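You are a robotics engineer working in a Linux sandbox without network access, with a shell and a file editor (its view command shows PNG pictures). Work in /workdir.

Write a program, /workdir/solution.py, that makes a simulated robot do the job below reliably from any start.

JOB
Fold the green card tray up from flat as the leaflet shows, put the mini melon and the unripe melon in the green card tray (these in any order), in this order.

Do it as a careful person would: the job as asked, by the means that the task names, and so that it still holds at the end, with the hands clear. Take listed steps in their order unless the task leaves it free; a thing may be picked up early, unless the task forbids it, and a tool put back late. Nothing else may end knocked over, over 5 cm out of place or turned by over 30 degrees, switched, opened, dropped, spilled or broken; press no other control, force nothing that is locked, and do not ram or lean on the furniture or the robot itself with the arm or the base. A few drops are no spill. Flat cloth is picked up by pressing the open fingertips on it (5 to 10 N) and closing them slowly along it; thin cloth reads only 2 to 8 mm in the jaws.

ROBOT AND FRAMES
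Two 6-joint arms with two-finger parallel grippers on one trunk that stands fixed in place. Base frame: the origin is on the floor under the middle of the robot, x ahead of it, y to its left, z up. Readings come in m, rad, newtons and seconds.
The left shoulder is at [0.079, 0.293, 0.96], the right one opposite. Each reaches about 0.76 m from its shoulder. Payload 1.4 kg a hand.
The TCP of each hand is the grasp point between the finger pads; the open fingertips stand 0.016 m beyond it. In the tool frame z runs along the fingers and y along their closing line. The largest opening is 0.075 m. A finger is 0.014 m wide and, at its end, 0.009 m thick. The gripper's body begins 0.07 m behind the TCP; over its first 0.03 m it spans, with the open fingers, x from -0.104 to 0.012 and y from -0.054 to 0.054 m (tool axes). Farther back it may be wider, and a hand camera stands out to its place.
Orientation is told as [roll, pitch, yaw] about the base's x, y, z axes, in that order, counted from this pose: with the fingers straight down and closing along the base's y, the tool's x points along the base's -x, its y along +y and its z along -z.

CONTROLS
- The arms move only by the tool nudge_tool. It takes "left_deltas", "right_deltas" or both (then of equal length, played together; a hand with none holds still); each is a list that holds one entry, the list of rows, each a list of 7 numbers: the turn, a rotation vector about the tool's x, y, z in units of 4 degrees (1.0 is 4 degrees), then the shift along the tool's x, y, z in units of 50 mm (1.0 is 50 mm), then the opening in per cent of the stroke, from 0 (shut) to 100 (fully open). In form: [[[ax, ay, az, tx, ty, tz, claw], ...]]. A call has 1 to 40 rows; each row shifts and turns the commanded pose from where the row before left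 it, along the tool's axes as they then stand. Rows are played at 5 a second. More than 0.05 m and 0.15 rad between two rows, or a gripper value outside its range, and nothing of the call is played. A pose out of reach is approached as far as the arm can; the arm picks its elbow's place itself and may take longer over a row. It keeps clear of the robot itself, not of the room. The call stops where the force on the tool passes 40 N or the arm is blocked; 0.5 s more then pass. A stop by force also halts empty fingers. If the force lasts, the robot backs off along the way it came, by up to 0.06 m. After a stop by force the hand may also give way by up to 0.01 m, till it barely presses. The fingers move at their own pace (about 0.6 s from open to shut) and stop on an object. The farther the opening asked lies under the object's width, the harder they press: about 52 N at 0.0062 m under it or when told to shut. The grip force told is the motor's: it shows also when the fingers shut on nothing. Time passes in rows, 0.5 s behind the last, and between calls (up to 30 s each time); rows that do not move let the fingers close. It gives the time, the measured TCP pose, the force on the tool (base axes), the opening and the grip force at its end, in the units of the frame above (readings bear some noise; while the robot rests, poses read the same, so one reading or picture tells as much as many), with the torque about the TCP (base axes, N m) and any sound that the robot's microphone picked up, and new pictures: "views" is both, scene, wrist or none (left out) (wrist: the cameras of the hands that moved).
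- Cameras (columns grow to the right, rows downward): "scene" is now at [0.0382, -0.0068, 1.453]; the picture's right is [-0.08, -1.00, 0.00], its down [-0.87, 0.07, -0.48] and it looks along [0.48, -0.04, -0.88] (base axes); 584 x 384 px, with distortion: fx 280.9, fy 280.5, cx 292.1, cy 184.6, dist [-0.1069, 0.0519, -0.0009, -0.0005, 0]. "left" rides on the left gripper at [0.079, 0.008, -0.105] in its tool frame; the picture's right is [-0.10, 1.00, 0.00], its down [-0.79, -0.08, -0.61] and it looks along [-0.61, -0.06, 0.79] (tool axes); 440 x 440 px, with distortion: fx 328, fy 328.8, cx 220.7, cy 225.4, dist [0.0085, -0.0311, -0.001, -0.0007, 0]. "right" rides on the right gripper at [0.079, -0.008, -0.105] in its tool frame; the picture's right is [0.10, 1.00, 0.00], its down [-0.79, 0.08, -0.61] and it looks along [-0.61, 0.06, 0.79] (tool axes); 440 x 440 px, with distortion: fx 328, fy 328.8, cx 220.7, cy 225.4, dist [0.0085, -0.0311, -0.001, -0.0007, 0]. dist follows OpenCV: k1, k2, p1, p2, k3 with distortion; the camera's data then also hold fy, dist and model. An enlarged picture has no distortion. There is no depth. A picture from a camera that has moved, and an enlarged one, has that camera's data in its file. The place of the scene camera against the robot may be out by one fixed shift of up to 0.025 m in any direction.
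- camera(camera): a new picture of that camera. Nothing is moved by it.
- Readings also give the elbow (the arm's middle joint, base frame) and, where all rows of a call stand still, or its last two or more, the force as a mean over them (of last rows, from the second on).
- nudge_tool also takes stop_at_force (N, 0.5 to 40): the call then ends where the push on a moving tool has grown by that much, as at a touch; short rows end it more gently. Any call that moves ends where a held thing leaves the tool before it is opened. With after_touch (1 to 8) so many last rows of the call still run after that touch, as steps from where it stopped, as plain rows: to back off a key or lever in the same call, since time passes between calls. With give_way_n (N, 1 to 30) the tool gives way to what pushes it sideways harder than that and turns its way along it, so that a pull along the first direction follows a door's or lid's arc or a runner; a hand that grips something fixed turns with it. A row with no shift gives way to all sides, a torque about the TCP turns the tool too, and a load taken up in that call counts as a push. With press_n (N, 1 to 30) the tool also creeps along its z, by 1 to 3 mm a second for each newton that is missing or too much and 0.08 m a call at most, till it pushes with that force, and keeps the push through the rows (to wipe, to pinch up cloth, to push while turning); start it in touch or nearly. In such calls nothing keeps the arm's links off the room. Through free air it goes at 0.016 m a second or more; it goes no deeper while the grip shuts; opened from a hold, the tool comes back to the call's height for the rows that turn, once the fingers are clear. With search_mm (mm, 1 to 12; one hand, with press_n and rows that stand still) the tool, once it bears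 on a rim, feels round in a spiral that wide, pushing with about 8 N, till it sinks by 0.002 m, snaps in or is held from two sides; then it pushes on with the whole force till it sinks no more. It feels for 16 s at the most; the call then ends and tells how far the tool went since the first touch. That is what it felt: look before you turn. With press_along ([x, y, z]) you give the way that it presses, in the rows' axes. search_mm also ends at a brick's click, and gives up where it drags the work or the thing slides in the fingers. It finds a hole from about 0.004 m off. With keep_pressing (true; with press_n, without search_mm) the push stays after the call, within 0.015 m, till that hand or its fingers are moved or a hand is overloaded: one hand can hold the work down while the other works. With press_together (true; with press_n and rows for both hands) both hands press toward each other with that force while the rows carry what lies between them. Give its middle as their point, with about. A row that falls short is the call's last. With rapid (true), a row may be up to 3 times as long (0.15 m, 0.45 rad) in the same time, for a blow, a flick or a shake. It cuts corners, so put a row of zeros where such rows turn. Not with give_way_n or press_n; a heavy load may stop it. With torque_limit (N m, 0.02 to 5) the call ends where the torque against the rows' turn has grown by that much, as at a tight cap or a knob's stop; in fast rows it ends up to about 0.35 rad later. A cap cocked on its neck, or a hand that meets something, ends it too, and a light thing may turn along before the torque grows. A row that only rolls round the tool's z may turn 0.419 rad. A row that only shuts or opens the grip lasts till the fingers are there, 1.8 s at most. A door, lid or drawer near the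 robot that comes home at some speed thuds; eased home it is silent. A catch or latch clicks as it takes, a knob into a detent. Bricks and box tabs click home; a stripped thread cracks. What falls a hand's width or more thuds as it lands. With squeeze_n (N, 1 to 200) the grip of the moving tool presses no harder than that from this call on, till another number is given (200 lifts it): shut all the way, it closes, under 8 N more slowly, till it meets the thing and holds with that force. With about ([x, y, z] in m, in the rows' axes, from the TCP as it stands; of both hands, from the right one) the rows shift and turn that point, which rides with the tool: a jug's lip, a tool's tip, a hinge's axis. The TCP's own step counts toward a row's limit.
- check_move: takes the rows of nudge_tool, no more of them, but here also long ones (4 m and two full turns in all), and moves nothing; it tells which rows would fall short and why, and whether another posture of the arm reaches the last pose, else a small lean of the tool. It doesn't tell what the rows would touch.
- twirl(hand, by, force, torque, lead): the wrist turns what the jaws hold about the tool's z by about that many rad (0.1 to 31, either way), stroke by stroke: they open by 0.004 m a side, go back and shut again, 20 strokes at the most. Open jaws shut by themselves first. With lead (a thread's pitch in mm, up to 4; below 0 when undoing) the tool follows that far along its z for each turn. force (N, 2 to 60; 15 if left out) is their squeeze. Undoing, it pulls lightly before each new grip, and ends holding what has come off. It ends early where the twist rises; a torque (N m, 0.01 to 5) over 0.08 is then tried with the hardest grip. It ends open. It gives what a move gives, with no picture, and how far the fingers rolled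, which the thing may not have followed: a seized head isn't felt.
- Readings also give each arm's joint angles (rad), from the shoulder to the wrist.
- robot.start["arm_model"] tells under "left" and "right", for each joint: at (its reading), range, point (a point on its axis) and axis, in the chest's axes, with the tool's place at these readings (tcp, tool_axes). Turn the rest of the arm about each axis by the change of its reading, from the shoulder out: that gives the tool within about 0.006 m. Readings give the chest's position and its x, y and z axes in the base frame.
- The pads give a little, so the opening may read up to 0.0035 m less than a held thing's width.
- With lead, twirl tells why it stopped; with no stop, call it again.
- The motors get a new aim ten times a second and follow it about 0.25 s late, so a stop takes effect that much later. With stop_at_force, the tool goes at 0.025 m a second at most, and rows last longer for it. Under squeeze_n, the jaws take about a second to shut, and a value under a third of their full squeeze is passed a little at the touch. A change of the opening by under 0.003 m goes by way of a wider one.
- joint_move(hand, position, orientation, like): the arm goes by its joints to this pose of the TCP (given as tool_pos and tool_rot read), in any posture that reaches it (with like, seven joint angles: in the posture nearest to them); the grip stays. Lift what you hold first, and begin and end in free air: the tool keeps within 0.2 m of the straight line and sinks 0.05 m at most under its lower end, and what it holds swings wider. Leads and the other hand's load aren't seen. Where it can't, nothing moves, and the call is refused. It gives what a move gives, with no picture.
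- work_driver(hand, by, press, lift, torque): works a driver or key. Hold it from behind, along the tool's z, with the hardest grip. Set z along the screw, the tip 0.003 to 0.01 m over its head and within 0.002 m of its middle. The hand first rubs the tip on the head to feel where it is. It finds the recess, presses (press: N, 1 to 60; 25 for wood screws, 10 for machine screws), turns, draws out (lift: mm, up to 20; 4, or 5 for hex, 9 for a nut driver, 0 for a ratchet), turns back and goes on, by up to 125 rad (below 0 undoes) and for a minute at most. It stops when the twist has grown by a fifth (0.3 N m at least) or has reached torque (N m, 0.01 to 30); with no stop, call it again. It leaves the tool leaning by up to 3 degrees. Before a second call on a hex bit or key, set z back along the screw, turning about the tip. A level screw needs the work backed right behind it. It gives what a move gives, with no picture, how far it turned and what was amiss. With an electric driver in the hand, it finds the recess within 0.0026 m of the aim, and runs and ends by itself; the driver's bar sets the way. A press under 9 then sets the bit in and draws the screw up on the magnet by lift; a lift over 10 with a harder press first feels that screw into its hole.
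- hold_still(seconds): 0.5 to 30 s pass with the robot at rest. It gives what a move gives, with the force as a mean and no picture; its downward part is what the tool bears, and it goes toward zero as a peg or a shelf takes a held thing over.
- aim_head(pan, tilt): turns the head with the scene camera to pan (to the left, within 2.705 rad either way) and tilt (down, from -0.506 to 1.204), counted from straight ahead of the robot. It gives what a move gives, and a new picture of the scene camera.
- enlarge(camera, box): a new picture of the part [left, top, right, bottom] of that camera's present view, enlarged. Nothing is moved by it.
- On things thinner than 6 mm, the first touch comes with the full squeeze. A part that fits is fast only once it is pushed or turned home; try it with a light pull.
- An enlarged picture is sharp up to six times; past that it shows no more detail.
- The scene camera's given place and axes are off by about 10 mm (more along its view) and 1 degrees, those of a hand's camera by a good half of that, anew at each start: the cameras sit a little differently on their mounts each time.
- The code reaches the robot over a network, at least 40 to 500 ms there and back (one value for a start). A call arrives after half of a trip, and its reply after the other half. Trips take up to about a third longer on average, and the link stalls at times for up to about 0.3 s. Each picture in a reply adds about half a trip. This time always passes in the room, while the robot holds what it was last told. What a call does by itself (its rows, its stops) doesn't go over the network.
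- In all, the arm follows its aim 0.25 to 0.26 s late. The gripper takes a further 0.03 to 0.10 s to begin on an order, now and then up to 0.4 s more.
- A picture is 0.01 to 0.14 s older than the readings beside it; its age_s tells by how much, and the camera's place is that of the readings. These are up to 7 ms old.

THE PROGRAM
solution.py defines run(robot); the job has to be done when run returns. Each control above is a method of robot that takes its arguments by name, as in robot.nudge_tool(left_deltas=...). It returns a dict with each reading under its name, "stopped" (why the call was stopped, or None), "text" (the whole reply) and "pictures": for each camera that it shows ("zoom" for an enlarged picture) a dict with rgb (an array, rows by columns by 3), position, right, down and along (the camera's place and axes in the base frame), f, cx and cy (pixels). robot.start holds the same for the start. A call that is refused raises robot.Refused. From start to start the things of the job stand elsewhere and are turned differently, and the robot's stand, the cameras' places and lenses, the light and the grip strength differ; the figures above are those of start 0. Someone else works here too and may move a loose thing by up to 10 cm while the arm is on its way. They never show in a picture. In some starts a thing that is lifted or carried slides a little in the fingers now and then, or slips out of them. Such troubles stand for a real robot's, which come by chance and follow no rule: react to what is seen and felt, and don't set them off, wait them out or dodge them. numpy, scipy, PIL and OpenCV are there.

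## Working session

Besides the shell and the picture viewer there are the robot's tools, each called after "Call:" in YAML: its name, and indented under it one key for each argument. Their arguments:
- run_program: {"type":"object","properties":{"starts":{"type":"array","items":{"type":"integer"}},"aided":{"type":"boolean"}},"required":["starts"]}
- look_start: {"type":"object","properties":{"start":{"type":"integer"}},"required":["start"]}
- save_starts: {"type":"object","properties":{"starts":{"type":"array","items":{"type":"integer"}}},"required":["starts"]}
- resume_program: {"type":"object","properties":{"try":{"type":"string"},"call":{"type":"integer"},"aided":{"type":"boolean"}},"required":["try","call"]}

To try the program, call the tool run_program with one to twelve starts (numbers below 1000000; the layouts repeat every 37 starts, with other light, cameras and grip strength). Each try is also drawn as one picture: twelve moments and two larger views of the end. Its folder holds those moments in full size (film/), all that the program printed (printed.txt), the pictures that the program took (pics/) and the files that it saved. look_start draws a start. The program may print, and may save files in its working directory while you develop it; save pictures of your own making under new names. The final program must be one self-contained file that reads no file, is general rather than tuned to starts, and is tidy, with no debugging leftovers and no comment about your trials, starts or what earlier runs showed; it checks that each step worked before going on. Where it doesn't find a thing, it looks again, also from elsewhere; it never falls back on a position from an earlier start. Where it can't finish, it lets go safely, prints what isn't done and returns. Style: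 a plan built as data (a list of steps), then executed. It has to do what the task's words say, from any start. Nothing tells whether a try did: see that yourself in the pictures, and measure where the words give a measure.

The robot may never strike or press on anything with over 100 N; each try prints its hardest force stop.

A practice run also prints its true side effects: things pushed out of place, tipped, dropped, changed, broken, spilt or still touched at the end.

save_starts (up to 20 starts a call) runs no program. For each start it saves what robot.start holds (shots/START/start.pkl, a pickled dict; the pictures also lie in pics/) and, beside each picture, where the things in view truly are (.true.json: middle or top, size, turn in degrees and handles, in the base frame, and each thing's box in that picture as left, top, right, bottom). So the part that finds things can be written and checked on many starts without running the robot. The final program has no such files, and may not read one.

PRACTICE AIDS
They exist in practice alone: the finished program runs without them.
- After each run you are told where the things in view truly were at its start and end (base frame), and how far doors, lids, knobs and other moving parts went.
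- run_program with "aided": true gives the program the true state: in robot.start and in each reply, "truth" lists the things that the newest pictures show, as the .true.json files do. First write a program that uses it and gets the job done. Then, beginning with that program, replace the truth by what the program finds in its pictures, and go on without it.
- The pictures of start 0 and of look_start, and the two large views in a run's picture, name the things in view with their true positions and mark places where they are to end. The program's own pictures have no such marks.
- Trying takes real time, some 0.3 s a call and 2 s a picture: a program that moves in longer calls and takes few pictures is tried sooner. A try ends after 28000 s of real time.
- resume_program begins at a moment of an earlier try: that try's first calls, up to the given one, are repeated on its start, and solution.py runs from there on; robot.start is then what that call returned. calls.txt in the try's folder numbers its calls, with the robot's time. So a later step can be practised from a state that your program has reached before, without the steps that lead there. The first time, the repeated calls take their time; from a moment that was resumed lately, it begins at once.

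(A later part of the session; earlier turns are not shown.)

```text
truly, parts that move: green card tray left outer wall turns from 90 (shut) to 0 (open) degrees: -0 at the start, -0 to 90.5 on the way, 89.6 at the end; green card tray left back ear turns from 90 (shut) to 0 (open) degrees: 0 at the start, -58.3 to 160.6 on the way, 89.6 at the end; green card tray back wall turns from 90 (shut) to 0 (open) degrees: -0 at the start, -0 to 154.9 on the way, 91 at the end; green card tray left wall top turns from 90 (shut) to 0 (open) degrees: -0 at the start, -0.7 to 98.6 on the way, 94.2 at the end; green card tray left front ear turns from 90 (shut) to 0 (open) degrees: 0 at the start, -11.7 to 162.4 on the way, 89.6 at the end; green card tray front wall turns from 90 (shut) to 0 (open) degrees: 0 at the start, 0 to 140.5 on the way, 86.3 at the end; green card tray left inner wall turns from 90 (shut) to 0 (open) degrees: -0 at the start, -0.4 to 110.2 on the way, 85.1 at the end; green card tray right outer wall turns from 90 (shut) to 0 (open) degrees: -0 at the start, -0.3 to 90.5 on the way, 89.6 at the end
The tray is folded and both melons are in it.

start 350: the program ran to its end; ended at 1253 s after 612 calls; force stops 1, the hardest at 40 N; side effects: none; picture: runs/065_start350/film.png
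truly, at the start (base frame, m): green card tray middle [0.363, 0.018, 0.741], turned -58.0 degrees; mini melon middle [0.769, -0.203, 0.772], turned 69.0 degrees; green card tray inside top [0.366, 0.02, 0.743], turned -58.0 degrees; unripe melon middle [0.677, -0.166, 0.772], turned -111.0 degrees; green card tray left inner wall middle [0.243, 0.207, 0.741], turned to 0.0 degrees (shut 90.0, open 0.0); green card tray left wall top middle [0.261, 0.178, 0.741], turned to 0.0 degrees (shut 90.0, open 0.0); green card tray left outer wall middle [0.28, 0.149, 0.741], turned to 0.0 degrees (shut 90.0, open 0.0); green card tray left back ear middle [0.366, 0.199, 0.741], turned to 0.0 degrees (shut 90.0, open 0.0); green card tray left front ear middle [0.198, 0.092, 0.741], turned to 0.0 degrees (shut 90.0, open 0.0); green card tray back wall middle [0.448, 0.072, 0.741], turned to 0.0 degrees (shut 90.0, open 0.0); green card tray front wall middle [0.278, -0.036, 0.741], turned to 0.0 degrees (shut 90.0, open 0.0); leaflet middle [0.591, 0.29, 0.873], turned -60.0 degrees; green card tray right front ear middle [0.36, -0.163, 0.741], turned to 0.0 degrees (shut 90.0, open 0.0)
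truly, at the end (base frame, m): green card tray middle [0.351, 0.036, 0.741], turned -61.0 degrees; mini melon middle [0.325, 0.074, 0.77], turned 67.0 degrees; green card tray inside top [0.355, 0.037, 0.743], turned -61.0 degrees; unripe melon middle [0.381, -0.03, 0.77], turned -61.0 degrees; green card tray right wall top middle [0.41, -0.069, 0.805], turned to 88.5 degrees (shut 90.0, open 0.0); green card tray right front ear middle [0.375, -0.089, 0.774], turned to 89.6 degrees (shut 90.0, open 0.0); green card tray right outer wall middle [0.412, -0.072, 0.773], turned to 89.6 degrees (shut 90.0, open 0.0); green card tray right inner wall middle [0.408, -0.066, 0.774], turned to 90.8 degrees (shut 90.0, open 0.0); green card tray left wall top middle [0.292, 0.14, 0.804], turned to 92.3 degrees (shut 90.0, open 0.0); leaflet middle [0.591, 0.29, 0.873], turned -60.0 degrees; green card tray left outer wall middle [0.291, 0.143, 0.773], turned to 89.6 degrees (shut 90.0, open 0.0); green card tray left inner wall middle [0.294, 0.137, 0.773], turned to 87.0 degrees (shut 90.0, open 0.0); green card tray front wall middle [0.289, 0.001, 0.773], turned to 86.2 degrees (shut 90.0, open 0.0); green card tray left front ear middle [0.258, 0.121, 0.774], turned to 89.7 degrees (shut 90.0, open 0.0)
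truly, parts that move: green card tray left inner wall turns from 90 (shut) to 0 (open) degrees: 0 at the start, -1.4 to 111.1 on the way, 87 at the end; green card tray left wall top turns from 90 (shut) to 0 (open) degrees: 0 at the start, 0 to 97.8 on the way, 92.3 at the end; green card tray left outer wall turns from 90 (shut) to 0 (open) degrees: 0 at the start, -0.1 to 90.4 on the way, 89.6 at the end; green card tray left back ear turns from 90 (shut) to 0 (open) degrees: 0 at the start, -60.1 to 164.3 on the way, 89.6 at the end; green card tray left front ear turns from 90 (shut) to 0 (open) degrees: 0 at the start, -9.4 to 160.4 on the way, 89.7 at the end; green card tray back wall turns from 90 (shut) to 0 (open) degrees: 0 at the start, 0 to 155.4 on the way, 90.6 at the end; green card tray front wall turns from 90 (shut) to 0 (open) degrees: 0 at the start, 0 to 139.4 on the way, 86.2 at the end; green card tray right front ear turns from 90 (shut) to 0 (open) degrees: 0 at the start, -4.7 to 155.8 on the way, 89.6 at the end
The tray is folded and both melons are in it.

start 351: the program ran to its end; ended at 1108 s after 553 calls; force stops 0; side effects: none; picture: runs/065_start351/film.png
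truly, at the start (base frame, m): green card tray middle [0.357, 0.153, 0.741], turned -55.0 degrees; mini melon middle [0.756, -0.081, 0.772], turned -177.0 degrees; green card tray inside top [0.36, 0.155, 0.743], turned -55.0 degrees; unripe melon middle [0.76, -0.18, 0.772], turned 3.0 degrees; green card tray back wall middle [0.439, 0.211, 0.741], turned to 0.0 degrees (shut 90.0, open 0.0); green card tray left outer wall middle [0.267, 0.279, 0.741], turned to 0.0 degrees (shut 90.0, open 0.0); green card tray left back ear middle [0.35, 0.334, 0.741], turned to 0.0 degrees (shut 90.0, open 0.0); green card tray front wall middle [0.275, 0.095, 0.741], turned to 0.0 degrees (shut 90.0, open 0.0); green card tray left wall top middle [0.247, 0.308, 0.741], turned to 0.0 degrees (shut 90.0, open 0.0); green card tray left front ear middle [0.188, 0.219, 0.741], turned to 0.0 degrees (shut 90.0, open 0.0); green card tray left inner wall middle [0.227, 0.336, 0.741], turned to 0.0 degrees (shut 90.0, open 0.0); green card tray right outer wall middle [0.446, 0.027, 0.741], turned to 0.0 degrees (shut 90.0, open 0.0); green card tray right back ear middle [0.525, 0.087, 0.741], turned to 0.0 degrees (shut 90.0, open 0.0); green card tray right front ear middle [0.363, -0.028, 0.741], turned to 0.0 degrees (shut 90.0, open 0.0); green card tray right wall top middle [0.467, -0.002, 0.741], turned to 0.0 degrees (shut 90.0, open 0.0); green card tray right inner wall middle [0.486, -0.03, 0.741], turned to 0.0 degrees (shut 90.0, open 0.0)
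truly, at the end (base frame, m): green card tray middle [0.436, 0.058, 0.741], turned -98.0 degrees; mini melon middle [0.432, -0.007, 0.769], turned -122.0 degrees; green card tray inside top [0.44, 0.057, 0.743], turned -98.0 degrees; unripe melon middle [0.431, 0.1, 0.77], turned 0.0 degrees; green card tray right wall top middle [0.418, -0.061, 0.805], turned to 84.6 degrees (shut 90.0, open 0.0); leaflet middle [0.575, 0.472, 0.873], turned -43.0 degrees; green card tray left wall top middle [0.453, 0.177, 0.804], turned to 91.5 degrees (shut 90.0, open 0.0); green card tray right outer wall middle [0.418, -0.064, 0.773], turned to 89.6 degrees (shut 90.0, open 0.0); green card tray right inner wall middle [0.419, -0.057, 0.774], turned to 94.7 degrees (shut 90.0, open 0.0); green card tray left outer wall middle [0.454, 0.18, 0.773], turned to 89.6 degrees (shut 90.0, open 0.0); green card tray left inner wall middle [0.453, 0.173, 0.773], turned to 87.9 degrees (shut 90.0, open 0.0)
truly, parts that move: green card tray back wall turns from 90 (shut) to 0 (open) degrees: 0 at the start, 0 to 155.7 on the way, 91 at the end; green card tray left outer wall turns from 90 (shut) to 0 (open) degrees: 0 at the start, -0.7 to 90.4 on the way, 89.6 at the end; green card tray left back ear turns from 90 (shut) to 0 (open) degrees: 0 at the start, -61.1 to 164.6 on the way, 89.6 at the end; green card tray front wall turns from 90 (shut) to 0 (open) degrees: 0 at the start, 0 to 149.5 on the way, 91.2 at the end; green card tray left wall top turns from 90 (shut) to 0 (open) degrees: 0 at the start, -0.7 to 99.1 on the way, 91.5 at the end; green card tray left front ear turns from 90 (shut) to 0 (open) degrees: 0 at the start, -39 to 155.3 on the way, 89.6 at the end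; green card tray left inner wall turns from 90 (shut) to 0 (open) degrees: 0 at the start, -0.3 to 109.5 on the way, 87.9 at the end; green card tray right outer wall turns from 90 (shut) to 0 (open) degrees: 0 at the start, 0 to 90.5 on the way, 89.6 at the end
The tray is folded and both melons are in it.

start 352: the program ran to its end; ended at 1264 s after 554 calls; force stops 0; side effects: none; picture: runs/065_start352/film.png
truly, at the start (base frame, m): green card tray middle [0.516, 0.258, 0.741], turned -112.0 degrees; mini melon middle [0.597, -0.21, 0.772], turned 38.0 degrees; green card tray inside top [0.52, 0.257, 0.743], turned -112.0 degrees; unripe melon middle [0.538, -0.131, 0.772], turned -142.0 degrees; green card tray right inner wall middle [0.434, 0.05, 0.741], turned to 0.0 degrees (shut 90.0, open 0.0); green card tray right wall top middle [0.446, 0.082, 0.741], turned to 0.0 degrees (shut 90.0, open 0.0); melon rest middle [0.567, -0.171, 0.744], turned 38.0 degrees; green card tray right outer wall middle [0.459, 0.114, 0.741], turned to 0.0 degrees (shut 90.0, open 0.0); green card tray right front ear middle [0.368, 0.154, 0.741], turned to 0.0 degrees (shut 90.0, open 0.0); green card tray left front ear middle [0.479, 0.435, 0.741], turned to 0.0 degrees (shut 90.0, open 0.0); green card tray right back ear middle [0.553, 0.081, 0.741], turned to 0.0 degrees (shut 90.0, open 0.0); green card tray front wall middle [0.422, 0.295, 0.741], turned to 0.0 degrees (shut 90.0, open 0.0); green card tray left outer wall middle [0.573, 0.402, 0.741], turned to 0.0 degrees (shut 90.0, open 0.0); green card tray left wall top middle [0.586, 0.435, 0.741], turned to 0.0 degrees (shut 90.0, open 0.0); green card tray left inner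 wall middle [0.599, 0.467, 0.741], turned to 0.0 degrees (shut 90.0, open 0.0)
truly, at the end (base frame, m): green card tray middle [0.423, 0.056, 0.741], turned -103.0 degrees; unripe melon middle [0.413, 0.0, 0.77], turned -99.0 degrees; green card tray right wall top middle [0.396, -0.062, 0.805], turned to 87.1 degrees (shut 90.0, open 0.0); green card tray right outer wall middle [0.395, -0.065, 0.773], turned to 89.6 degrees (shut 90.0, open 0.0); green card tray right inner wall middle [0.397, -0.058, 0.774], turned to 92.2 degrees (shut 90.0, open 0.0); green card tray left wall top middle [0.45, 0.173, 0.804], turned to 93.3 degrees (shut 90.0, open 0.0); green card tray left outer wall middle [0.451, 0.176, 0.773], turned to 89.6 degrees (shut 90.0, open 0.0); melon rest middle [0.567, -0.171, 0.744], turned 38.0 degrees
truly, parts that move: green card tray right inner wall turns from 90 (shut) to 0 (open) degrees: 0 at the start, -0.4 to 110.9 on the way, 92.2 at the end; green card tray right wall top turns from 90 (shut) to 0 (open) degrees: 0 at the start, -0.8 to 98.4 on the way, 87.1 at the end; green card tray right outer wall turns from 90 (shut) to 0 (open) degrees: 0 at the start, 0 to 90.5 on the way, 89.6 at the end; green card tray right front ear turns from 90 (shut) to 0 (open) degrees: 0 at the start, -46.3 to 159.3 on the way, 89.6 at the end; green card tray left front ear turns from 90 (shut) to 0 (open) degrees: 0 at the start, -46.3 to 153.1 on the way, 89.6 at the end; green card tray right back ear turns from 90 (shut) to 0 (open) degrees: 0 at the start, -67.2 to 155.1 on the way, 89.6 at the end; green card tray front wall turns from 90 (shut) to 0 (open) degrees: 0 at the start, 0 to 151.4 on the way, 91.2 at the end; green card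 tray left outer wall turns from 90 (shut) to 0 (open) degrees: 0 at the start, -2.5 to 90.4 on the way, 89.6 at the end
The tray is folded and both melons are in it.

start 353: the program ran to its end; ended at 1407 s after 643 calls; force stops 1, the hardest at 40 N; side effects: none; picture: runs/065_start353/film.png
truly, at the start (base frame, m): green card tray middle [0.383, 0.185, 0.741], turned -40.0 degrees; mini melon middle [0.698, -0.182, 0.772], turned 89.0 degrees; green card tray inside top [0.386, 0.188, 0.743], turned -40.0 degrees; unripe melon middle [0.599, -0.179, 0.772], turned -91.0 degrees; green card tray front wall middle [0.319, 0.108, 0.741], turned to 0.0 degrees (shut 90.0, open 0.0); green card tray back wall middle [0.448, 0.262, 0.741], turned to 0.0 degrees (shut 90.0, open 0.0); green card tray left outer wall middle [0.265, 0.285, 0.741], turned to 0.0 degrees (shut 90.0, open 0.0); green card tray left wall top middle [0.238, 0.308, 0.741], turned to 0.0 degrees (shut 90.0, open 0.0); green card tray left back ear middle [0.332, 0.358, 0.741], turned to 0.0 degrees (shut 90.0, open 0.0); green card tray right outer wall middle [0.502, 0.085, 0.741], turned to 0.0 degrees (shut 90.0, open 0.0); green card tray right front ear middle [0.435, 0.012, 0.741], turned to 0.0 degrees (shut 90.0, open 0.0); green card tray left inner wall middle [0.212, 0.33, 0.741], turned to 0.0 degrees (shut 90.0, open 0.0); green card tray right back ear middle [0.563, 0.164, 0.741], turned to 0.0 degrees (shut 90.0, open 0.0); green card tray right wall top middle [0.529, 0.063, 0.741], turned to 0.0 degrees (shut 90.0, open 0.0); leaflet middle [0.612, 0.326, 0.873], turned -54.0 degrees; green card tray right inner wall middle [0.555, 0.041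, 0.741], turned to 0.0 degrees (shut 90.0, open 0.0)
truly, at the end (base frame, m): green card tray middle [0.352, 0.128, 0.741], turned -87.0 degrees; unripe melon middle [0.361, 0.072, 0.77], turned 90.0 degrees; green card tray left wall top middle [0.345, 0.248, 0.804], turned to 94.1 degrees (shut 90.0, open 0.0); green card tray left outer wall middle [0.345, 0.252, 0.773], turned to 89.6 degrees (shut 90.0, open 0.0); green card tray left inner wall middle [0.345, 0.244, 0.773], turned to 85.2 degrees (shut 90.0, open 0.0); leaflet middle [0.616, 0.329, 0.873], turned -55.0 degrees; green card tray right wall top middle [0.359, 0.008, 0.805], turned to 87.1 degrees (shut 90.0, open 0.0); green card tray front wall middle [0.284, 0.124, 0.773], turned to 91.2 degrees (shut 90.0, open 0.0); green card tray right outer wall middle [0.359, 0.005, 0.773], turned to 89.6 degrees (shut 90.0, open 0.0); green card tray back wall middle [0.42, 0.132, 0.773], turned to 90.8 degrees (shut 90.0, open 0.0); green card tray right inner wall middle [0.358, 0.012, 0.774], turned to 92.2 degrees (shut 90.0, open 0.0)
truly, parts that move: green card tray front wall turns from 90 (shut) to 0 (open) degrees: 0 at the start, 0 to 149.2 on the way, 91.2 at the end; green card tray back wall turns from 90 (shut) to 0 (open) degrees: 0 at the start, 0 to 156.1 on the way, 90.8 at the end; green card tray left outer wall turns from 90 (shut) to 0 (open) degrees: 0 at the start, -1.2 to 90.5 on the way, 89.6 at the end; green card tray left wall top turns from 90 (shut) to 0 (open) degrees: 0 at the start, -0.8 to 98.3 on the way, 94.1 at the end; green card tray left back ear turns from 90 (shut) to 0 (open) degrees: 0 at the start, -62.3 to 161.2 on the way, 89.6 at the end; green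 card tray right outer wall turns from 90 (shut) to 0 (open) degrees: 0 at the start, 0 to 90.4 on the way, 89.6 at the end; green card tray right front ear turns from 90 (shut) to 0 (open) degrees: 0 at the start, -32.2 to 143.4 on the way, 89.6 at the end; green card tray left inner wall turns from 90 (shut) to 0 (open) degrees: 0 at the start, -0.6 to 110.5 on the way, 85.2 at the end
Trouble in trying to lift the flap of the right end: the right hand was stopped: stopped in row 6 (left hand): the force on the tool passed its limit at 40 N (the readings are from after the stop); the commanded pose is now the measured one
The tray is folded and both melons are in it.

start 354: the program ran to its end; ended at 1211 s after 615 calls; force stops 0; side effects: none; picture: runs/065_start354/film.png
truly, at the start (base frame, m): green card tray middle [0.41, 0.066, 0.741], turned -60.0 degrees; mini melon middle [0.679, -0.071, 0.772], turned -18.0 degrees; green card tray inside top [0.413, 0.068, 0.743], turned -60.0 degrees; unripe melon middle [0.712, 0.023, 0.772], turned 162.0 degrees; green card tray left outer wall middle [0.331, 0.2, 0.741], turned to 0.0 degrees (shut 90.0, open 0.0); green card tray left wall top middle [0.314, 0.23, 0.741], turned to 0.0 degrees (shut 90.0, open 0.0); green card tray left inner wall middle [0.297, 0.259, 0.741], turned to 0.0 degrees (shut 90.0, open 0.0); green card tray left back ear middle [0.419, 0.246, 0.741], turned to 0.0 degrees (shut 90.0, open 0.0); green card tray left front ear middle [0.248, 0.146, 0.741], turned to 0.0 degrees (shut 90.0, open 0.0); leaflet middle [0.526, 0.331, 0.873], turned -36.0 degrees; green card tray right front ear middle [0.4, -0.115, 0.741], turned to 0.0 degrees (shut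 90.0, open 0.0); green card tray back wall middle [0.497, 0.116, 0.741], turned to 0.0 degrees (shut 90.0, open 0.0); green card tray front wall middle [0.323, 0.015, 0.741], turned to 0.0 degrees (shut 90.0, open 0.0); green card tray right outer wall middle [0.488, -0.068, 0.741], turned to 0.0 degrees (shut 90.0, open 0.0); green card tray right wall top middle [0.505, -0.098, 0.741], turned to 0.0 degrees (shut 90.0, open 0.0); green card tray right inner wall middle [0.523, -0.128, 0.741], turned to 0.0 degrees (shut 90.0, open 0.0)
truly, at the end (base frame, m): green card tray middle [0.355, 0.018, 0.741], turned -81.0 degrees; mini melon middle [0.373, -0.049, 0.77], turned 87.0 degrees; unripe melon middle [0.34, 0.074, 0.77], turned 116.0 degrees; green card tray right wall top middle [0.374, -0.101, 0.804], turned to 93.7 degrees (shut 90.0, open 0.0); leaflet middle [0.526, 0.331, 0.873], turned -36.0 degrees; green card tray right front ear middle [0.335, -0.107, 0.774], turned to 89.6 degrees (shut 90.0, open 0.0); green card tray right outer wall middle [0.375, -0.104, 0.773], turned to 89.6 degrees (shut 90.0, open 0.0); green card tray right inner wall middle [0.373, -0.097, 0.773], turned to 85.6 degrees (shut 90.0, open 0.0); green card tray left wall top middle [0.335, 0.137, 0.804], turned to 93.7 degrees (shut 90.0, open 0.0); green card tray left outer wall middle [0.335, 0.14, 0.773], turned to 89.6 degrees (shut 90.0, open 0.0); green card tray left inner wall middle [0.336, 0.133, 0.773], turned to 85.6 degrees (shut 90.0, open 0.0); green card tray left front ear middle [0.296, 0.13, 0.774], turned to 89.6 degrees (shut 90.0, open 0.0); green card tray front wall middle [0.284, 0.006, 0.773], turned to 86.2 degrees (shut 90.0, open 0.0); green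 card tray back wall middle [0.424, 0.029, 0.773], turned to 87.3 degrees (shut 90.0, open 0.0)
truly, parts that move: green card tray left outer wall turns from 90 (shut) to 0 (open) degrees: 0 at the start, -0.3 to 90.5 on the way, 89.6 at the end; green card tray left wall top turns from 90 (shut) to 0 (open) degrees: 0 at the start, -0.8 to 98.4 on the way, 93.7 at the end; green card tray left inner wall turns from 90 (shut) to 0 (open) degrees: 0 at the start, -0.4 to 112.5 on the way, 85.6 at the end; green card tray left back ear turns from 90 (shut) to 0 (open) degrees: 0 at the start, -30.5 to 162 on the way, 89.6 at the end; green card tray left front ear turns from 90 (shut) to 0 (open) degrees: 0 at the start, -6.9 to 158.7 on the way, 89.6 at the end; green card tray right front ear turns from 90 (shut) to 0 (open) degrees: 0 at the start, -13.5 to 150.1 on the way, 89.6 at the end; green card tray back wall turns from 90 (shut) to 0 (open) degrees: 0 at the start, 0 to 147.6 on the way, 87.3 at the end; green card tray front wall turns from 90 (shut) to 0 (open) degrees: 0 at the start, 0 to 143.1 on the way, 86.2 at the end
The tray is folded and both melons are in it.

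start 355: the program ran to its end; ended at 1184 s after 501 calls; force stops 0; side effects: none; picture: runs/065_start355/film.png
truly, at the start (base frame, m): green card tray middle [0.344, 0.055, 0.741], turned -61.0 degrees; mini melon middle [0.706, -0.117, 0.772], turned 166.0 degrees; green card tray inside top [0.348, 0.057, 0.743], turned -61.0 degrees; unripe melon middle [0.681, -0.213, 0.772], turned -14.0 degrees; green card tray right front ear middle [0.33, -0.125, 0.741], turned to 0.0 degrees (shut 90.0, open 0.0); green card tray right wall top middle [0.436, -0.111, 0.741], turned to 0.0 degrees (shut 90.0, open 0.0); green card tray right inner wall middle [0.453, -0.141, 0.741], turned to 0.0 degrees (shut 90.0, open 0.0); green card tray right outer wall middle [0.419, -0.08, 0.741], turned to 0.0 degrees (shut 90.0, open 0.0); green card tray left outer wall middle [0.27, 0.191, 0.741], turned to 0.0 degrees (shut 90.0, open 0.0); green card tray left wall top middle [0.253, 0.222, 0.741], turned to 0.0 degrees (shut 90.0, open 0.0); green card tray left back ear middle [0.358, 0.236, 0.741], turned to 0.0 degrees (shut 90.0, open 0.0); green card tray back wall middle [0.433, 0.104, 0.741], turned to 0.0 degrees (shut 90.0, open 0.0); green card tray front wall middle [0.256, 0.007, 0.741], turned to 0.0 degrees (shut 90.0, open 0.0); green card tray left inner wall middle [0.236, 0.252, 0.741], turned to 0.0 degrees (shut 90.0, open 0.0); green card tray right back ear middle [0.504, -0.029, 0.741], turned to 0.0 degrees (shut 90.0, open 0.0); leaflet middle [0.503, 0.378, 0.873], turned -55.0 degrees
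truly, at the end (base frame, m): green card tray middle [0.393, -0.003, 0.741], turned -87.0 degrees; mini melon middle [0.38, -0.063, 0.77], turned 138.0 degrees; green card tray inside top [0.397, -0.003, 0.743], turned -87.0 degrees; unripe melon middle [0.388, 0.054, 0.77], turned 32.0 degrees; leaflet middle [0.503, 0.378, 0.873], turned -55.0 degrees; green card tray right wall top middle [0.399, -0.123, 0.804], turned to 90.9 degrees (shut 90.0, open 0.0); green card tray right outer wall middle [0.399, -0.127, 0.773], turned to 89.6 degrees (shut 90.0, open 0.0); green card tray right inner wall middle [0.398, -0.12, 0.773], turned to 88.5 degrees (shut 90.0, open 0.0); green card tray left wall top middle [0.387, 0.117, 0.804], turned to 92.7 degrees (shut 90.0, open 0.0); green card tray front wall middle [0.324, -0.007, 0.773], turned to 91.0 degrees (shut 90.0, open 0.0); green card tray left outer wall middle [0.387, 0.12, 0.773], turned to 89.6 degrees (shut 90.0, open 0.0); green card tray left front ear middle [0.349, 0.115, 0.771], turned to 89.9 degrees (shut 90.0, open 0.0); green card tray left inner wall middle [0.387, 0.113, 0.773], turned to 86.7 degrees (shut 90.0, open 0.0); green card tray back wall middle [0.461, 0.0, 0.773], turned to 91.0 degrees (shut 90.0, open 0.0)
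truly, parts that move: green card tray right front ear turns from 90 (shut) to 0 (open) degrees: 0 at the start, -68.1 to 160.7 on the way, 89.9 at the end; green card tray right wall top turns from 90 (shut) to 0 (open) degrees: 0 at the start, -0.1 to 98.8 on the way, 90.9 at the end; green card tray right inner wall turns from 90 (shut) to 0 (open) degrees: 0 at the start, -1.5 to 109.8 on the way, 88.5 at the end; green card tray right outer wall turns from 90 (shut) to 0 (open) degrees: 0 at the start, 0 to 90.6 on the way, 89.6 at the end; green card tray left outer wall turns from 90 (shut) to 0 (open) degrees: 0 at the start, -0.5 to 90.5 on the way, 89.6 at the end; green card tray left wall top turns from 90 (shut) to 0 (open) degrees: 0 at the start, 0 to 99.3 on the way, 92.7 at the end; green card tray left back ear turns from 90 (shut) to 0 (open) degrees: 0 at the start, -65.8 to 161.5 on the way, 90 at the end; green card tray back wall turns from 90 (shut) to 0 (open) degrees: 0 at the start, 0 to 157.2 on the way, 91 at the end
The tray is folded and both melons are in it.

start 356: the program ran to its end; ended at 1328 s after 683 calls; force stops 0; side effects: none; picture: runs/065_start356/film.png
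truly, at the start (base frame, m): green card tray middle [0.335, 0.077, 0.741], turned -44.0 degrees; mini melon middle [0.681, -0.195, 0.772], turned 66.0 degrees; green card tray inside top [0.338, 0.08, 0.743], turned -44.0 degrees; unripe melon middle [0.592, -0.153, 0.772], turned -114.0 degrees; green card tray back wall middle [0.406, 0.149, 0.741], turned to 0.0 degrees (shut 90.0, open 0.0); green card tray front wall middle [0.265, 0.006, 0.741], turned to 0.0 degrees (shut 90.0, open 0.0); green card tray left outer wall middle [0.224, 0.186, 0.741], turned to 0.0 degrees (shut 90.0, open 0.0); green card tray left back ear middle [0.297, 0.254, 0.741], turned to 0.0 degrees (shut 90.0, open 0.0); green card tray left wall top middle [0.2, 0.211, 0.741], turned to 0.0 degrees (shut 90.0, open 0.0); green card tray left front ear middle [0.158, 0.113, 0.741], turned to 0.0 degrees (shut 90.0, open 0.0); green card tray left inner wall middle [0.175, 0.235, 0.741], turned to 0.0 degrees (shut 90.0, open 0.0); green card tray right outer wall middle [0.446, -0.031, 0.741], turned to 0.0 degrees (shut 90.0, open 0.0); green card tray right back ear middle [0.512, 0.042, 0.741], turned to 0.0 degrees (shut 90.0, open 0.0); green card tray right front ear middle [0.373, -0.099, 0.741], turned to 0.0 degrees (shut 90.0, open 0.0); green card tray right wall top middle [0.47, -0.056, 0.741], turned to 0.0 degrees (shut 90.0, open 0.0); green card tray right inner wall middle [0.495, -0.08, 0.741], turned to 0.0 degrees (shut 90.0, open 0.0)
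truly, at the end (base frame, m): green card tray middle [0.333, 0.051, 0.741], turned -80.0 degrees; mini melon middle [0.348, -0.014, 0.77], turned 123.0 degrees; green card tray inside top [0.337, 0.052, 0.743], turned -80.0 degrees; unripe melon middle [0.325, 0.098, 0.77], turned -80.0 degrees; green card tray right wall top middle [0.354, -0.067, 0.804], turned to 93.0 degrees (shut 90.0, open 0.0); green card tray left wall top middle [0.312, 0.17, 0.804], turned to 93.0 degrees (shut 90.0, open 0.0); green card tray right outer wall middle [0.355, -0.07, 0.773], turned to 89.6 degrees (shut 90.0, open 0.0); green card tray right inner wall middle [0.354, -0.063, 0.773], turned to 86.3 degrees (shut 90.0, open 0.0); green card tray right back ear middle [0.393, -0.06, 0.773], turned to 89.6 degrees (shut 90.0, open 0.0); green card tray left outer wall middle [0.311, 0.173, 0.773], turned to 89.6 degrees (shut 90.0, open 0.0); green card tray left back ear middle [0.35, 0.176, 0.773], turned to 89.6 degrees (shut 90.0, open 0.0); green card tray left inner wall middle [0.313, 0.166, 0.773], turned to 86.3 degrees (shut 90.0, open 0.0); green card tray left front ear middle [0.275, 0.163, 0.772], turned to 89.6 degrees (shut 90.0, open 0.0); leaflet middle [0.623, 0.298, 0.873], turned -66.0 degrees
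truly, parts that move: green card tray back wall turns from 90 (shut) to 0 (open) degrees: 0 at the start, 0 to 159.8 on the way, 88.2 at the end; green card tray front wall turns from 90 (shut) to 0 (open) degrees: 0 at the start, 0 to 151.2 on the way, 89.9 at the end; green card tray left outer wall turns from 90 (shut) to 0 (open) degrees: 0 at the start, -6.5 to 90.4 on the way, 89.6 at the end; green card tray left back ear turns from 90 (shut) to 0 (open) degrees: 0 at the start, -74 to 159.7 on the way, 89.6 at the end; green card tray left wall top turns from 90 (shut) to 0 (open) degrees: 0 at the start, -0.7 to 99 on the way, 93 at the end; green card tray left front ear turns from 90 (shut) to 0 (open) degrees: 0 at the start, -45.6 to 156.5 on the way, 89.6 at the end; green card tray left inner wall turns from 90 (shut) to 0 (open) degrees: 0 at the start, -0.4 to 109.6 on the way, 86.3 at the end; green card tray right outer wall turns from 90 (shut) to 0 (open) degrees: 0 at the start, 0 to 90.6 on the way, 89.6 at the end
Trouble in trying to turn in the near ear of the right end: the right hand did not get down to its place
The tray is folded and both melons are in it.

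start 357: the program ran to its end; ended at 1237 s after 540 calls; force stops 0; side effects: none; picture: runs/065_start357/film.png
truly, at the start (base frame, m): green card tray middle [0.369, 0.105, 0.741], turned -47.0 degrees; mini melon middle [0.743, -0.227, 0.772], turned 70.0 degrees; green card tray inside top [0.371, 0.107, 0.743], turned -47.0 degrees; unripe melon middle [0.65, -0.192, 0.772], turned -110.0 degrees; green card tray front wall middle [0.295, 0.036, 0.741], turned to 0.0 degrees (shut 90.0, open 0.0); green card tray left outer wall middle [0.263, 0.218, 0.741], turned to 0.0 degrees (shut 90.0, open 0.0); green card tray left front ear middle [0.193, 0.148, 0.741], turned to 0.0 degrees (shut 90.0, open 0.0); green card tray back wall middle [0.442, 0.173, 0.741], turned to 0.0 degrees (shut 90.0, open 0.0); green card tray left wall top middle [0.239, 0.244, 0.741], turned to 0.0 degrees (shut 90.0, open 0.0); green card tray left back ear middle [0.339, 0.283, 0.741], turned to 0.0 degrees (shut 90.0, open 0.0); green card tray left inner wall middle [0.216, 0.269, 0.741], turned to 0.0 degrees (shut 90.0, open 0.0); green card tray right outer wall middle [0.474, -0.009, 0.741], turned to 0.0 degrees (shut 90.0, open 0.0); green card tray right front ear middle [0.398, -0.074, 0.741], turned to 0.0 degrees (shut 90.0, open 0.0); green card tray right wall top middle [0.498, -0.035, 0.741], turned to 0.0 degrees (shut 90.0, open 0.0); green card tray right back ear middle [0.544, 0.061, 0.741], turned to 0.0 degrees (shut 90.0, open 0.0); leaflet middle [0.539, 0.312, 0.873], turned -48.0 degrees
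truly, at the end (base frame, m): green card tray middle [0.376, 0.015, 0.741], turned -95.0 degrees; mini melon middle [0.366, 0.069, 0.77], turned 35.0 degrees; green card tray inside top [0.38, 0.015, 0.743], turned -95.0 degrees; unripe melon middle [0.37, -0.038, 0.77], turned 151.0 degrees; green card tray right wall top middle [0.367, -0.105, 0.804], turned to 93.6 degrees (shut 90.0, open 0.0); leaflet middle [0.546, 0.318, 0.873], turned -49.0 degrees; green card tray right outer wall middle [0.366, -0.108, 0.773], turned to 89.6 degrees (shut 90.0, open 0.0); green card tray right inner wall middle [0.367, -0.101, 0.773], turned to 85.8 degrees (shut 90.0, open 0.0); green card tray left wall top middle [0.386, 0.135, 0.804], turned to 93.9 degrees (shut 90.0, open 0.0); green card tray left outer wall middle [0.386, 0.138, 0.773], turned to 89.6 degrees (shut 90.0, open 0.0); green card tray left inner wall middle [0.386, 0.131, 0.773], turned to 85.4 degrees (shut 90.0, open 0.0); green card tray front wall middle [0.308, 0.02, 0.773], turned to 90.1 degrees (shut 90.0, open 0.0); green card tray back wall middle [0.445, 0.009, 0.773], turned to 90.2 degrees (shut 90.0, open 0.0)
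truly, parts that move: green card tray front wall turns from 90 (shut) to 0 (open) degrees: 0 at the start, 0 to 153.4 on the way, 90.1 at the end; green card tray left outer wall turns from 90 (shut) to 0 (open) degrees: 0 at the start, -3.1 to 90.4 on the way, 89.6 at the end; green card tray left front ear turns from 90 (shut) to 0 (open) degrees: 0 at the start, -53.5 to 144.5 on the way, 89.6 at the end; green card tray back wall turns from 90 (shut) to 0 (open) degrees: 0 at the start, 0 to 147.7 on the way, 90.2 at the end; green card tray left wall top turns from 90 (shut) to 0 (open) degrees: 0 at the start, -0.7 to 99.3 on the way, 93.9 at the end; green card tray left back ear turns from 90 (shut) to 0 (open) degrees: 0 at the start, -31 to 163.8 on the way, 89.6 at the end; green card tray left inner wall turns from 90 (shut) to 0 (open) degrees: 0 at the start, -0.4 to 109.2 on the way, 85.4 at the end; green card tray right outer wall turns from 90 (shut) to 0 (open) degrees: 0 at the start, 0 to 90.5 on the way, 89.6 at the end
The tray is folded and both melons are in it.

start 358: the program ran to its end; ended at 1119 s after 550 calls; force stops 0; side effects: none; picture: runs/065_start358/film.png
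truly, at the start (base frame, m): green card tray middle [0.274, 0.144, 0.741], turned -77.0 degrees; mini melon middle [0.675, -0.143, 0.772], turned -8.0 degrees; green card tray inside top [0.278, 0.145, 0.743], turned -77.0 degrees; unripe melon middle [0.69, -0.045, 0.772], turned 172.0 degrees; green card tray back wall middle [0.372, 0.167, 0.741], turned to 0.0 degrees (shut 90.0, open 0.0); green card tray left back ear middle [0.336, 0.314, 0.741], turned to 0.0 degrees (shut 90.0, open 0.0); green card tray left outer wall middle [0.238, 0.295, 0.741], turned to 0.0 degrees (shut 90.0, open 0.0); green card tray left wall top middle [0.23, 0.329, 0.741], turned to 0.0 degrees (shut 90.0, open 0.0); green card tray front wall middle [0.176, 0.121, 0.741], turned to 0.0 degrees (shut 90.0, open 0.0); green card tray right back ear middle [0.405, 0.02, 0.741], turned to 0.0 degrees (shut 90.0, open 0.0); leaflet middle [0.555, 0.335, 0.873], turned -58.0 degrees; green card tray right outer wall middle [0.31, -0.007, 0.741], turned to 0.0 degrees (shut 90.0, open 0.0); green card tray left inner wall middle [0.222, 0.362, 0.741], turned to 0.0 degrees (shut 90.0, open 0.0); green card tray right wall top middle [0.318, -0.041, 0.741], turned to 0.0 degrees (shut 90.0, open 0.0); green card tray right front ear middle [0.212, -0.026, 0.741], turned to 0.0 degrees (shut 90.0, open 0.0); green card tray right inner wall middle [0.326, -0.074, 0.741], turned to 0.0 degrees (shut 90.0, open 0.0)
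truly, at the end (base frame, m): green card tray middle [0.373, -0.017, 0.741], turned -78.0 degrees; mini melon middle [0.363, 0.023, 0.77], turned 37.0 degrees; green card tray inside top [0.377, -0.016, 0.743], turned -78.0 degrees; unripe melon middle [0.381, -0.084, 0.77], turned -85.0 degrees; green card tray right wall top middle [0.398, -0.135, 0.804], turned to 92.6 degrees (shut 90.0, open 0.0); green card tray right outer wall middle [0.398, -0.138, 0.773], turned to 89.6 degrees (shut 90.0, open 0.0); green card tray right inner wall middle [0.397, -0.131, 0.773], turned to 86.7 degrees (shut 90.0, open 0.0); leaflet middle [0.555, 0.335, 0.873], turned -58.0 degrees; green card tray front wall middle [0.306, -0.031, 0.773], turned to 89.9 degrees (shut 90.0, open 0.0); green card tray left wall top middle [0.349, 0.101, 0.804], turned to 92.9 degrees (shut 90.0, open 0.0); green card tray back wall middle [0.44, -0.003, 0.773], turned to 91.0 degrees (shut 90.0, open 0.0); green card tray left outer wall middle [0.348, 0.104, 0.773], turned to 89.6 degrees (shut 90.0, open 0.0); green card tray left inner wall middle [0.35, 0.097, 0.773], turned to 86.4 degrees (shut 90.0, open 0.0)
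truly, parts that move: green card tray back wall turns from 90 (shut) to 0 (open) degrees: 0 at the start, 0 to 155.4 on the way, 91 at the end; green card tray left back ear turns from 90 (shut) to 0 (open) degrees: 0 at the start, -59.9 to 161.5 on the way, 89.9 at the end; green card tray left outer wall turns from 90 (shut) to 0 (open) degrees: 0 at the start, -0.3 to 90.5 on the way, 89.6 at the end; green card tray left wall top turns from 90 (shut) to 0 (open) degrees: 0 at the start, -0.1 to 99.2 on the way, 92.9 at the end; green card tray front wall turns from 90 (shut) to 0 (open) degrees: 0 at the start, 0 to 151.3 on the way, 89.9 at the end; green card tray right back ear turns from 90 (shut) to 0 (open) degrees: 0 at the start, -59.9 to 155.3 on the way, 89.7 at the end; green card tray right outer wall turns from 90 (shut) to 0 (open) degrees: 0 at the start, 0 to 90.5 on the way, 89.6 at the end; green card tray left inner wall turns from 90 (shut) to 0 (open) degrees: 0 at the start, -0.4 to 109.7 on the way, 86.4 at the end
The tray is folded and both melons are in it.
```

```bash
cd /workdir && python3 - <<'E'
import glob,cv2,numpy as np
rows=[]
ds=sorted(glob.glob('runs/065_*'))
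ims=[]
for d in ds:
    fs=sorted(glob.glob(d+'/pics/*_scene.png'))
    a=cv2.imread(fs[0]); b=cv2.imread(fs[-1])
    pair=np.hstack([a[20:330,80:520],b[20:330,80:520]])
    cv2.putText(pair,d[-3:],(5,22),0,0.8,(0,0,255),2)
    ims.append(pair)
cv2.imwrite('v/m1.png',np.vstack([np.hstack(ims[i:i+2]) for i in (0,2,4)]))
cv2.imwrite('v/m2.png',np.vstack([np.hstack(ims[i:i+2]) for i in (6,8,10)]))
E
for s in 348 350 353; do echo == $s; grep -n -i "stop" runs/065_start$s/calls.txt | grep -v stop_at_force | head; done; head -5 runs/065_start350/calls.txt; ls runs/065_start350; ls runs/065_start352/pics | tail -8;  ls runs/065_start353/pics | tail -8
```

```text
== 348
== 350
== 353
1 3.0 s nudge_tool
2 5.9 s nudge_tool
3 6.7 s joint_move
4 9.3 s nudge_tool
5 10.1 s joint_move
calls.txt
film
film.png
pics
printed.txt
solution.py
596_left.json
596_left.png
597_right.json
597_right.png
598_zoom.json
598_zoom.png
599_scene.json
599_scene.png
687_left.json
687_left.png
688_right.json
688_right.png
689_zoom.json
689_zoom.png
690_scene.json
690_scene.png
```

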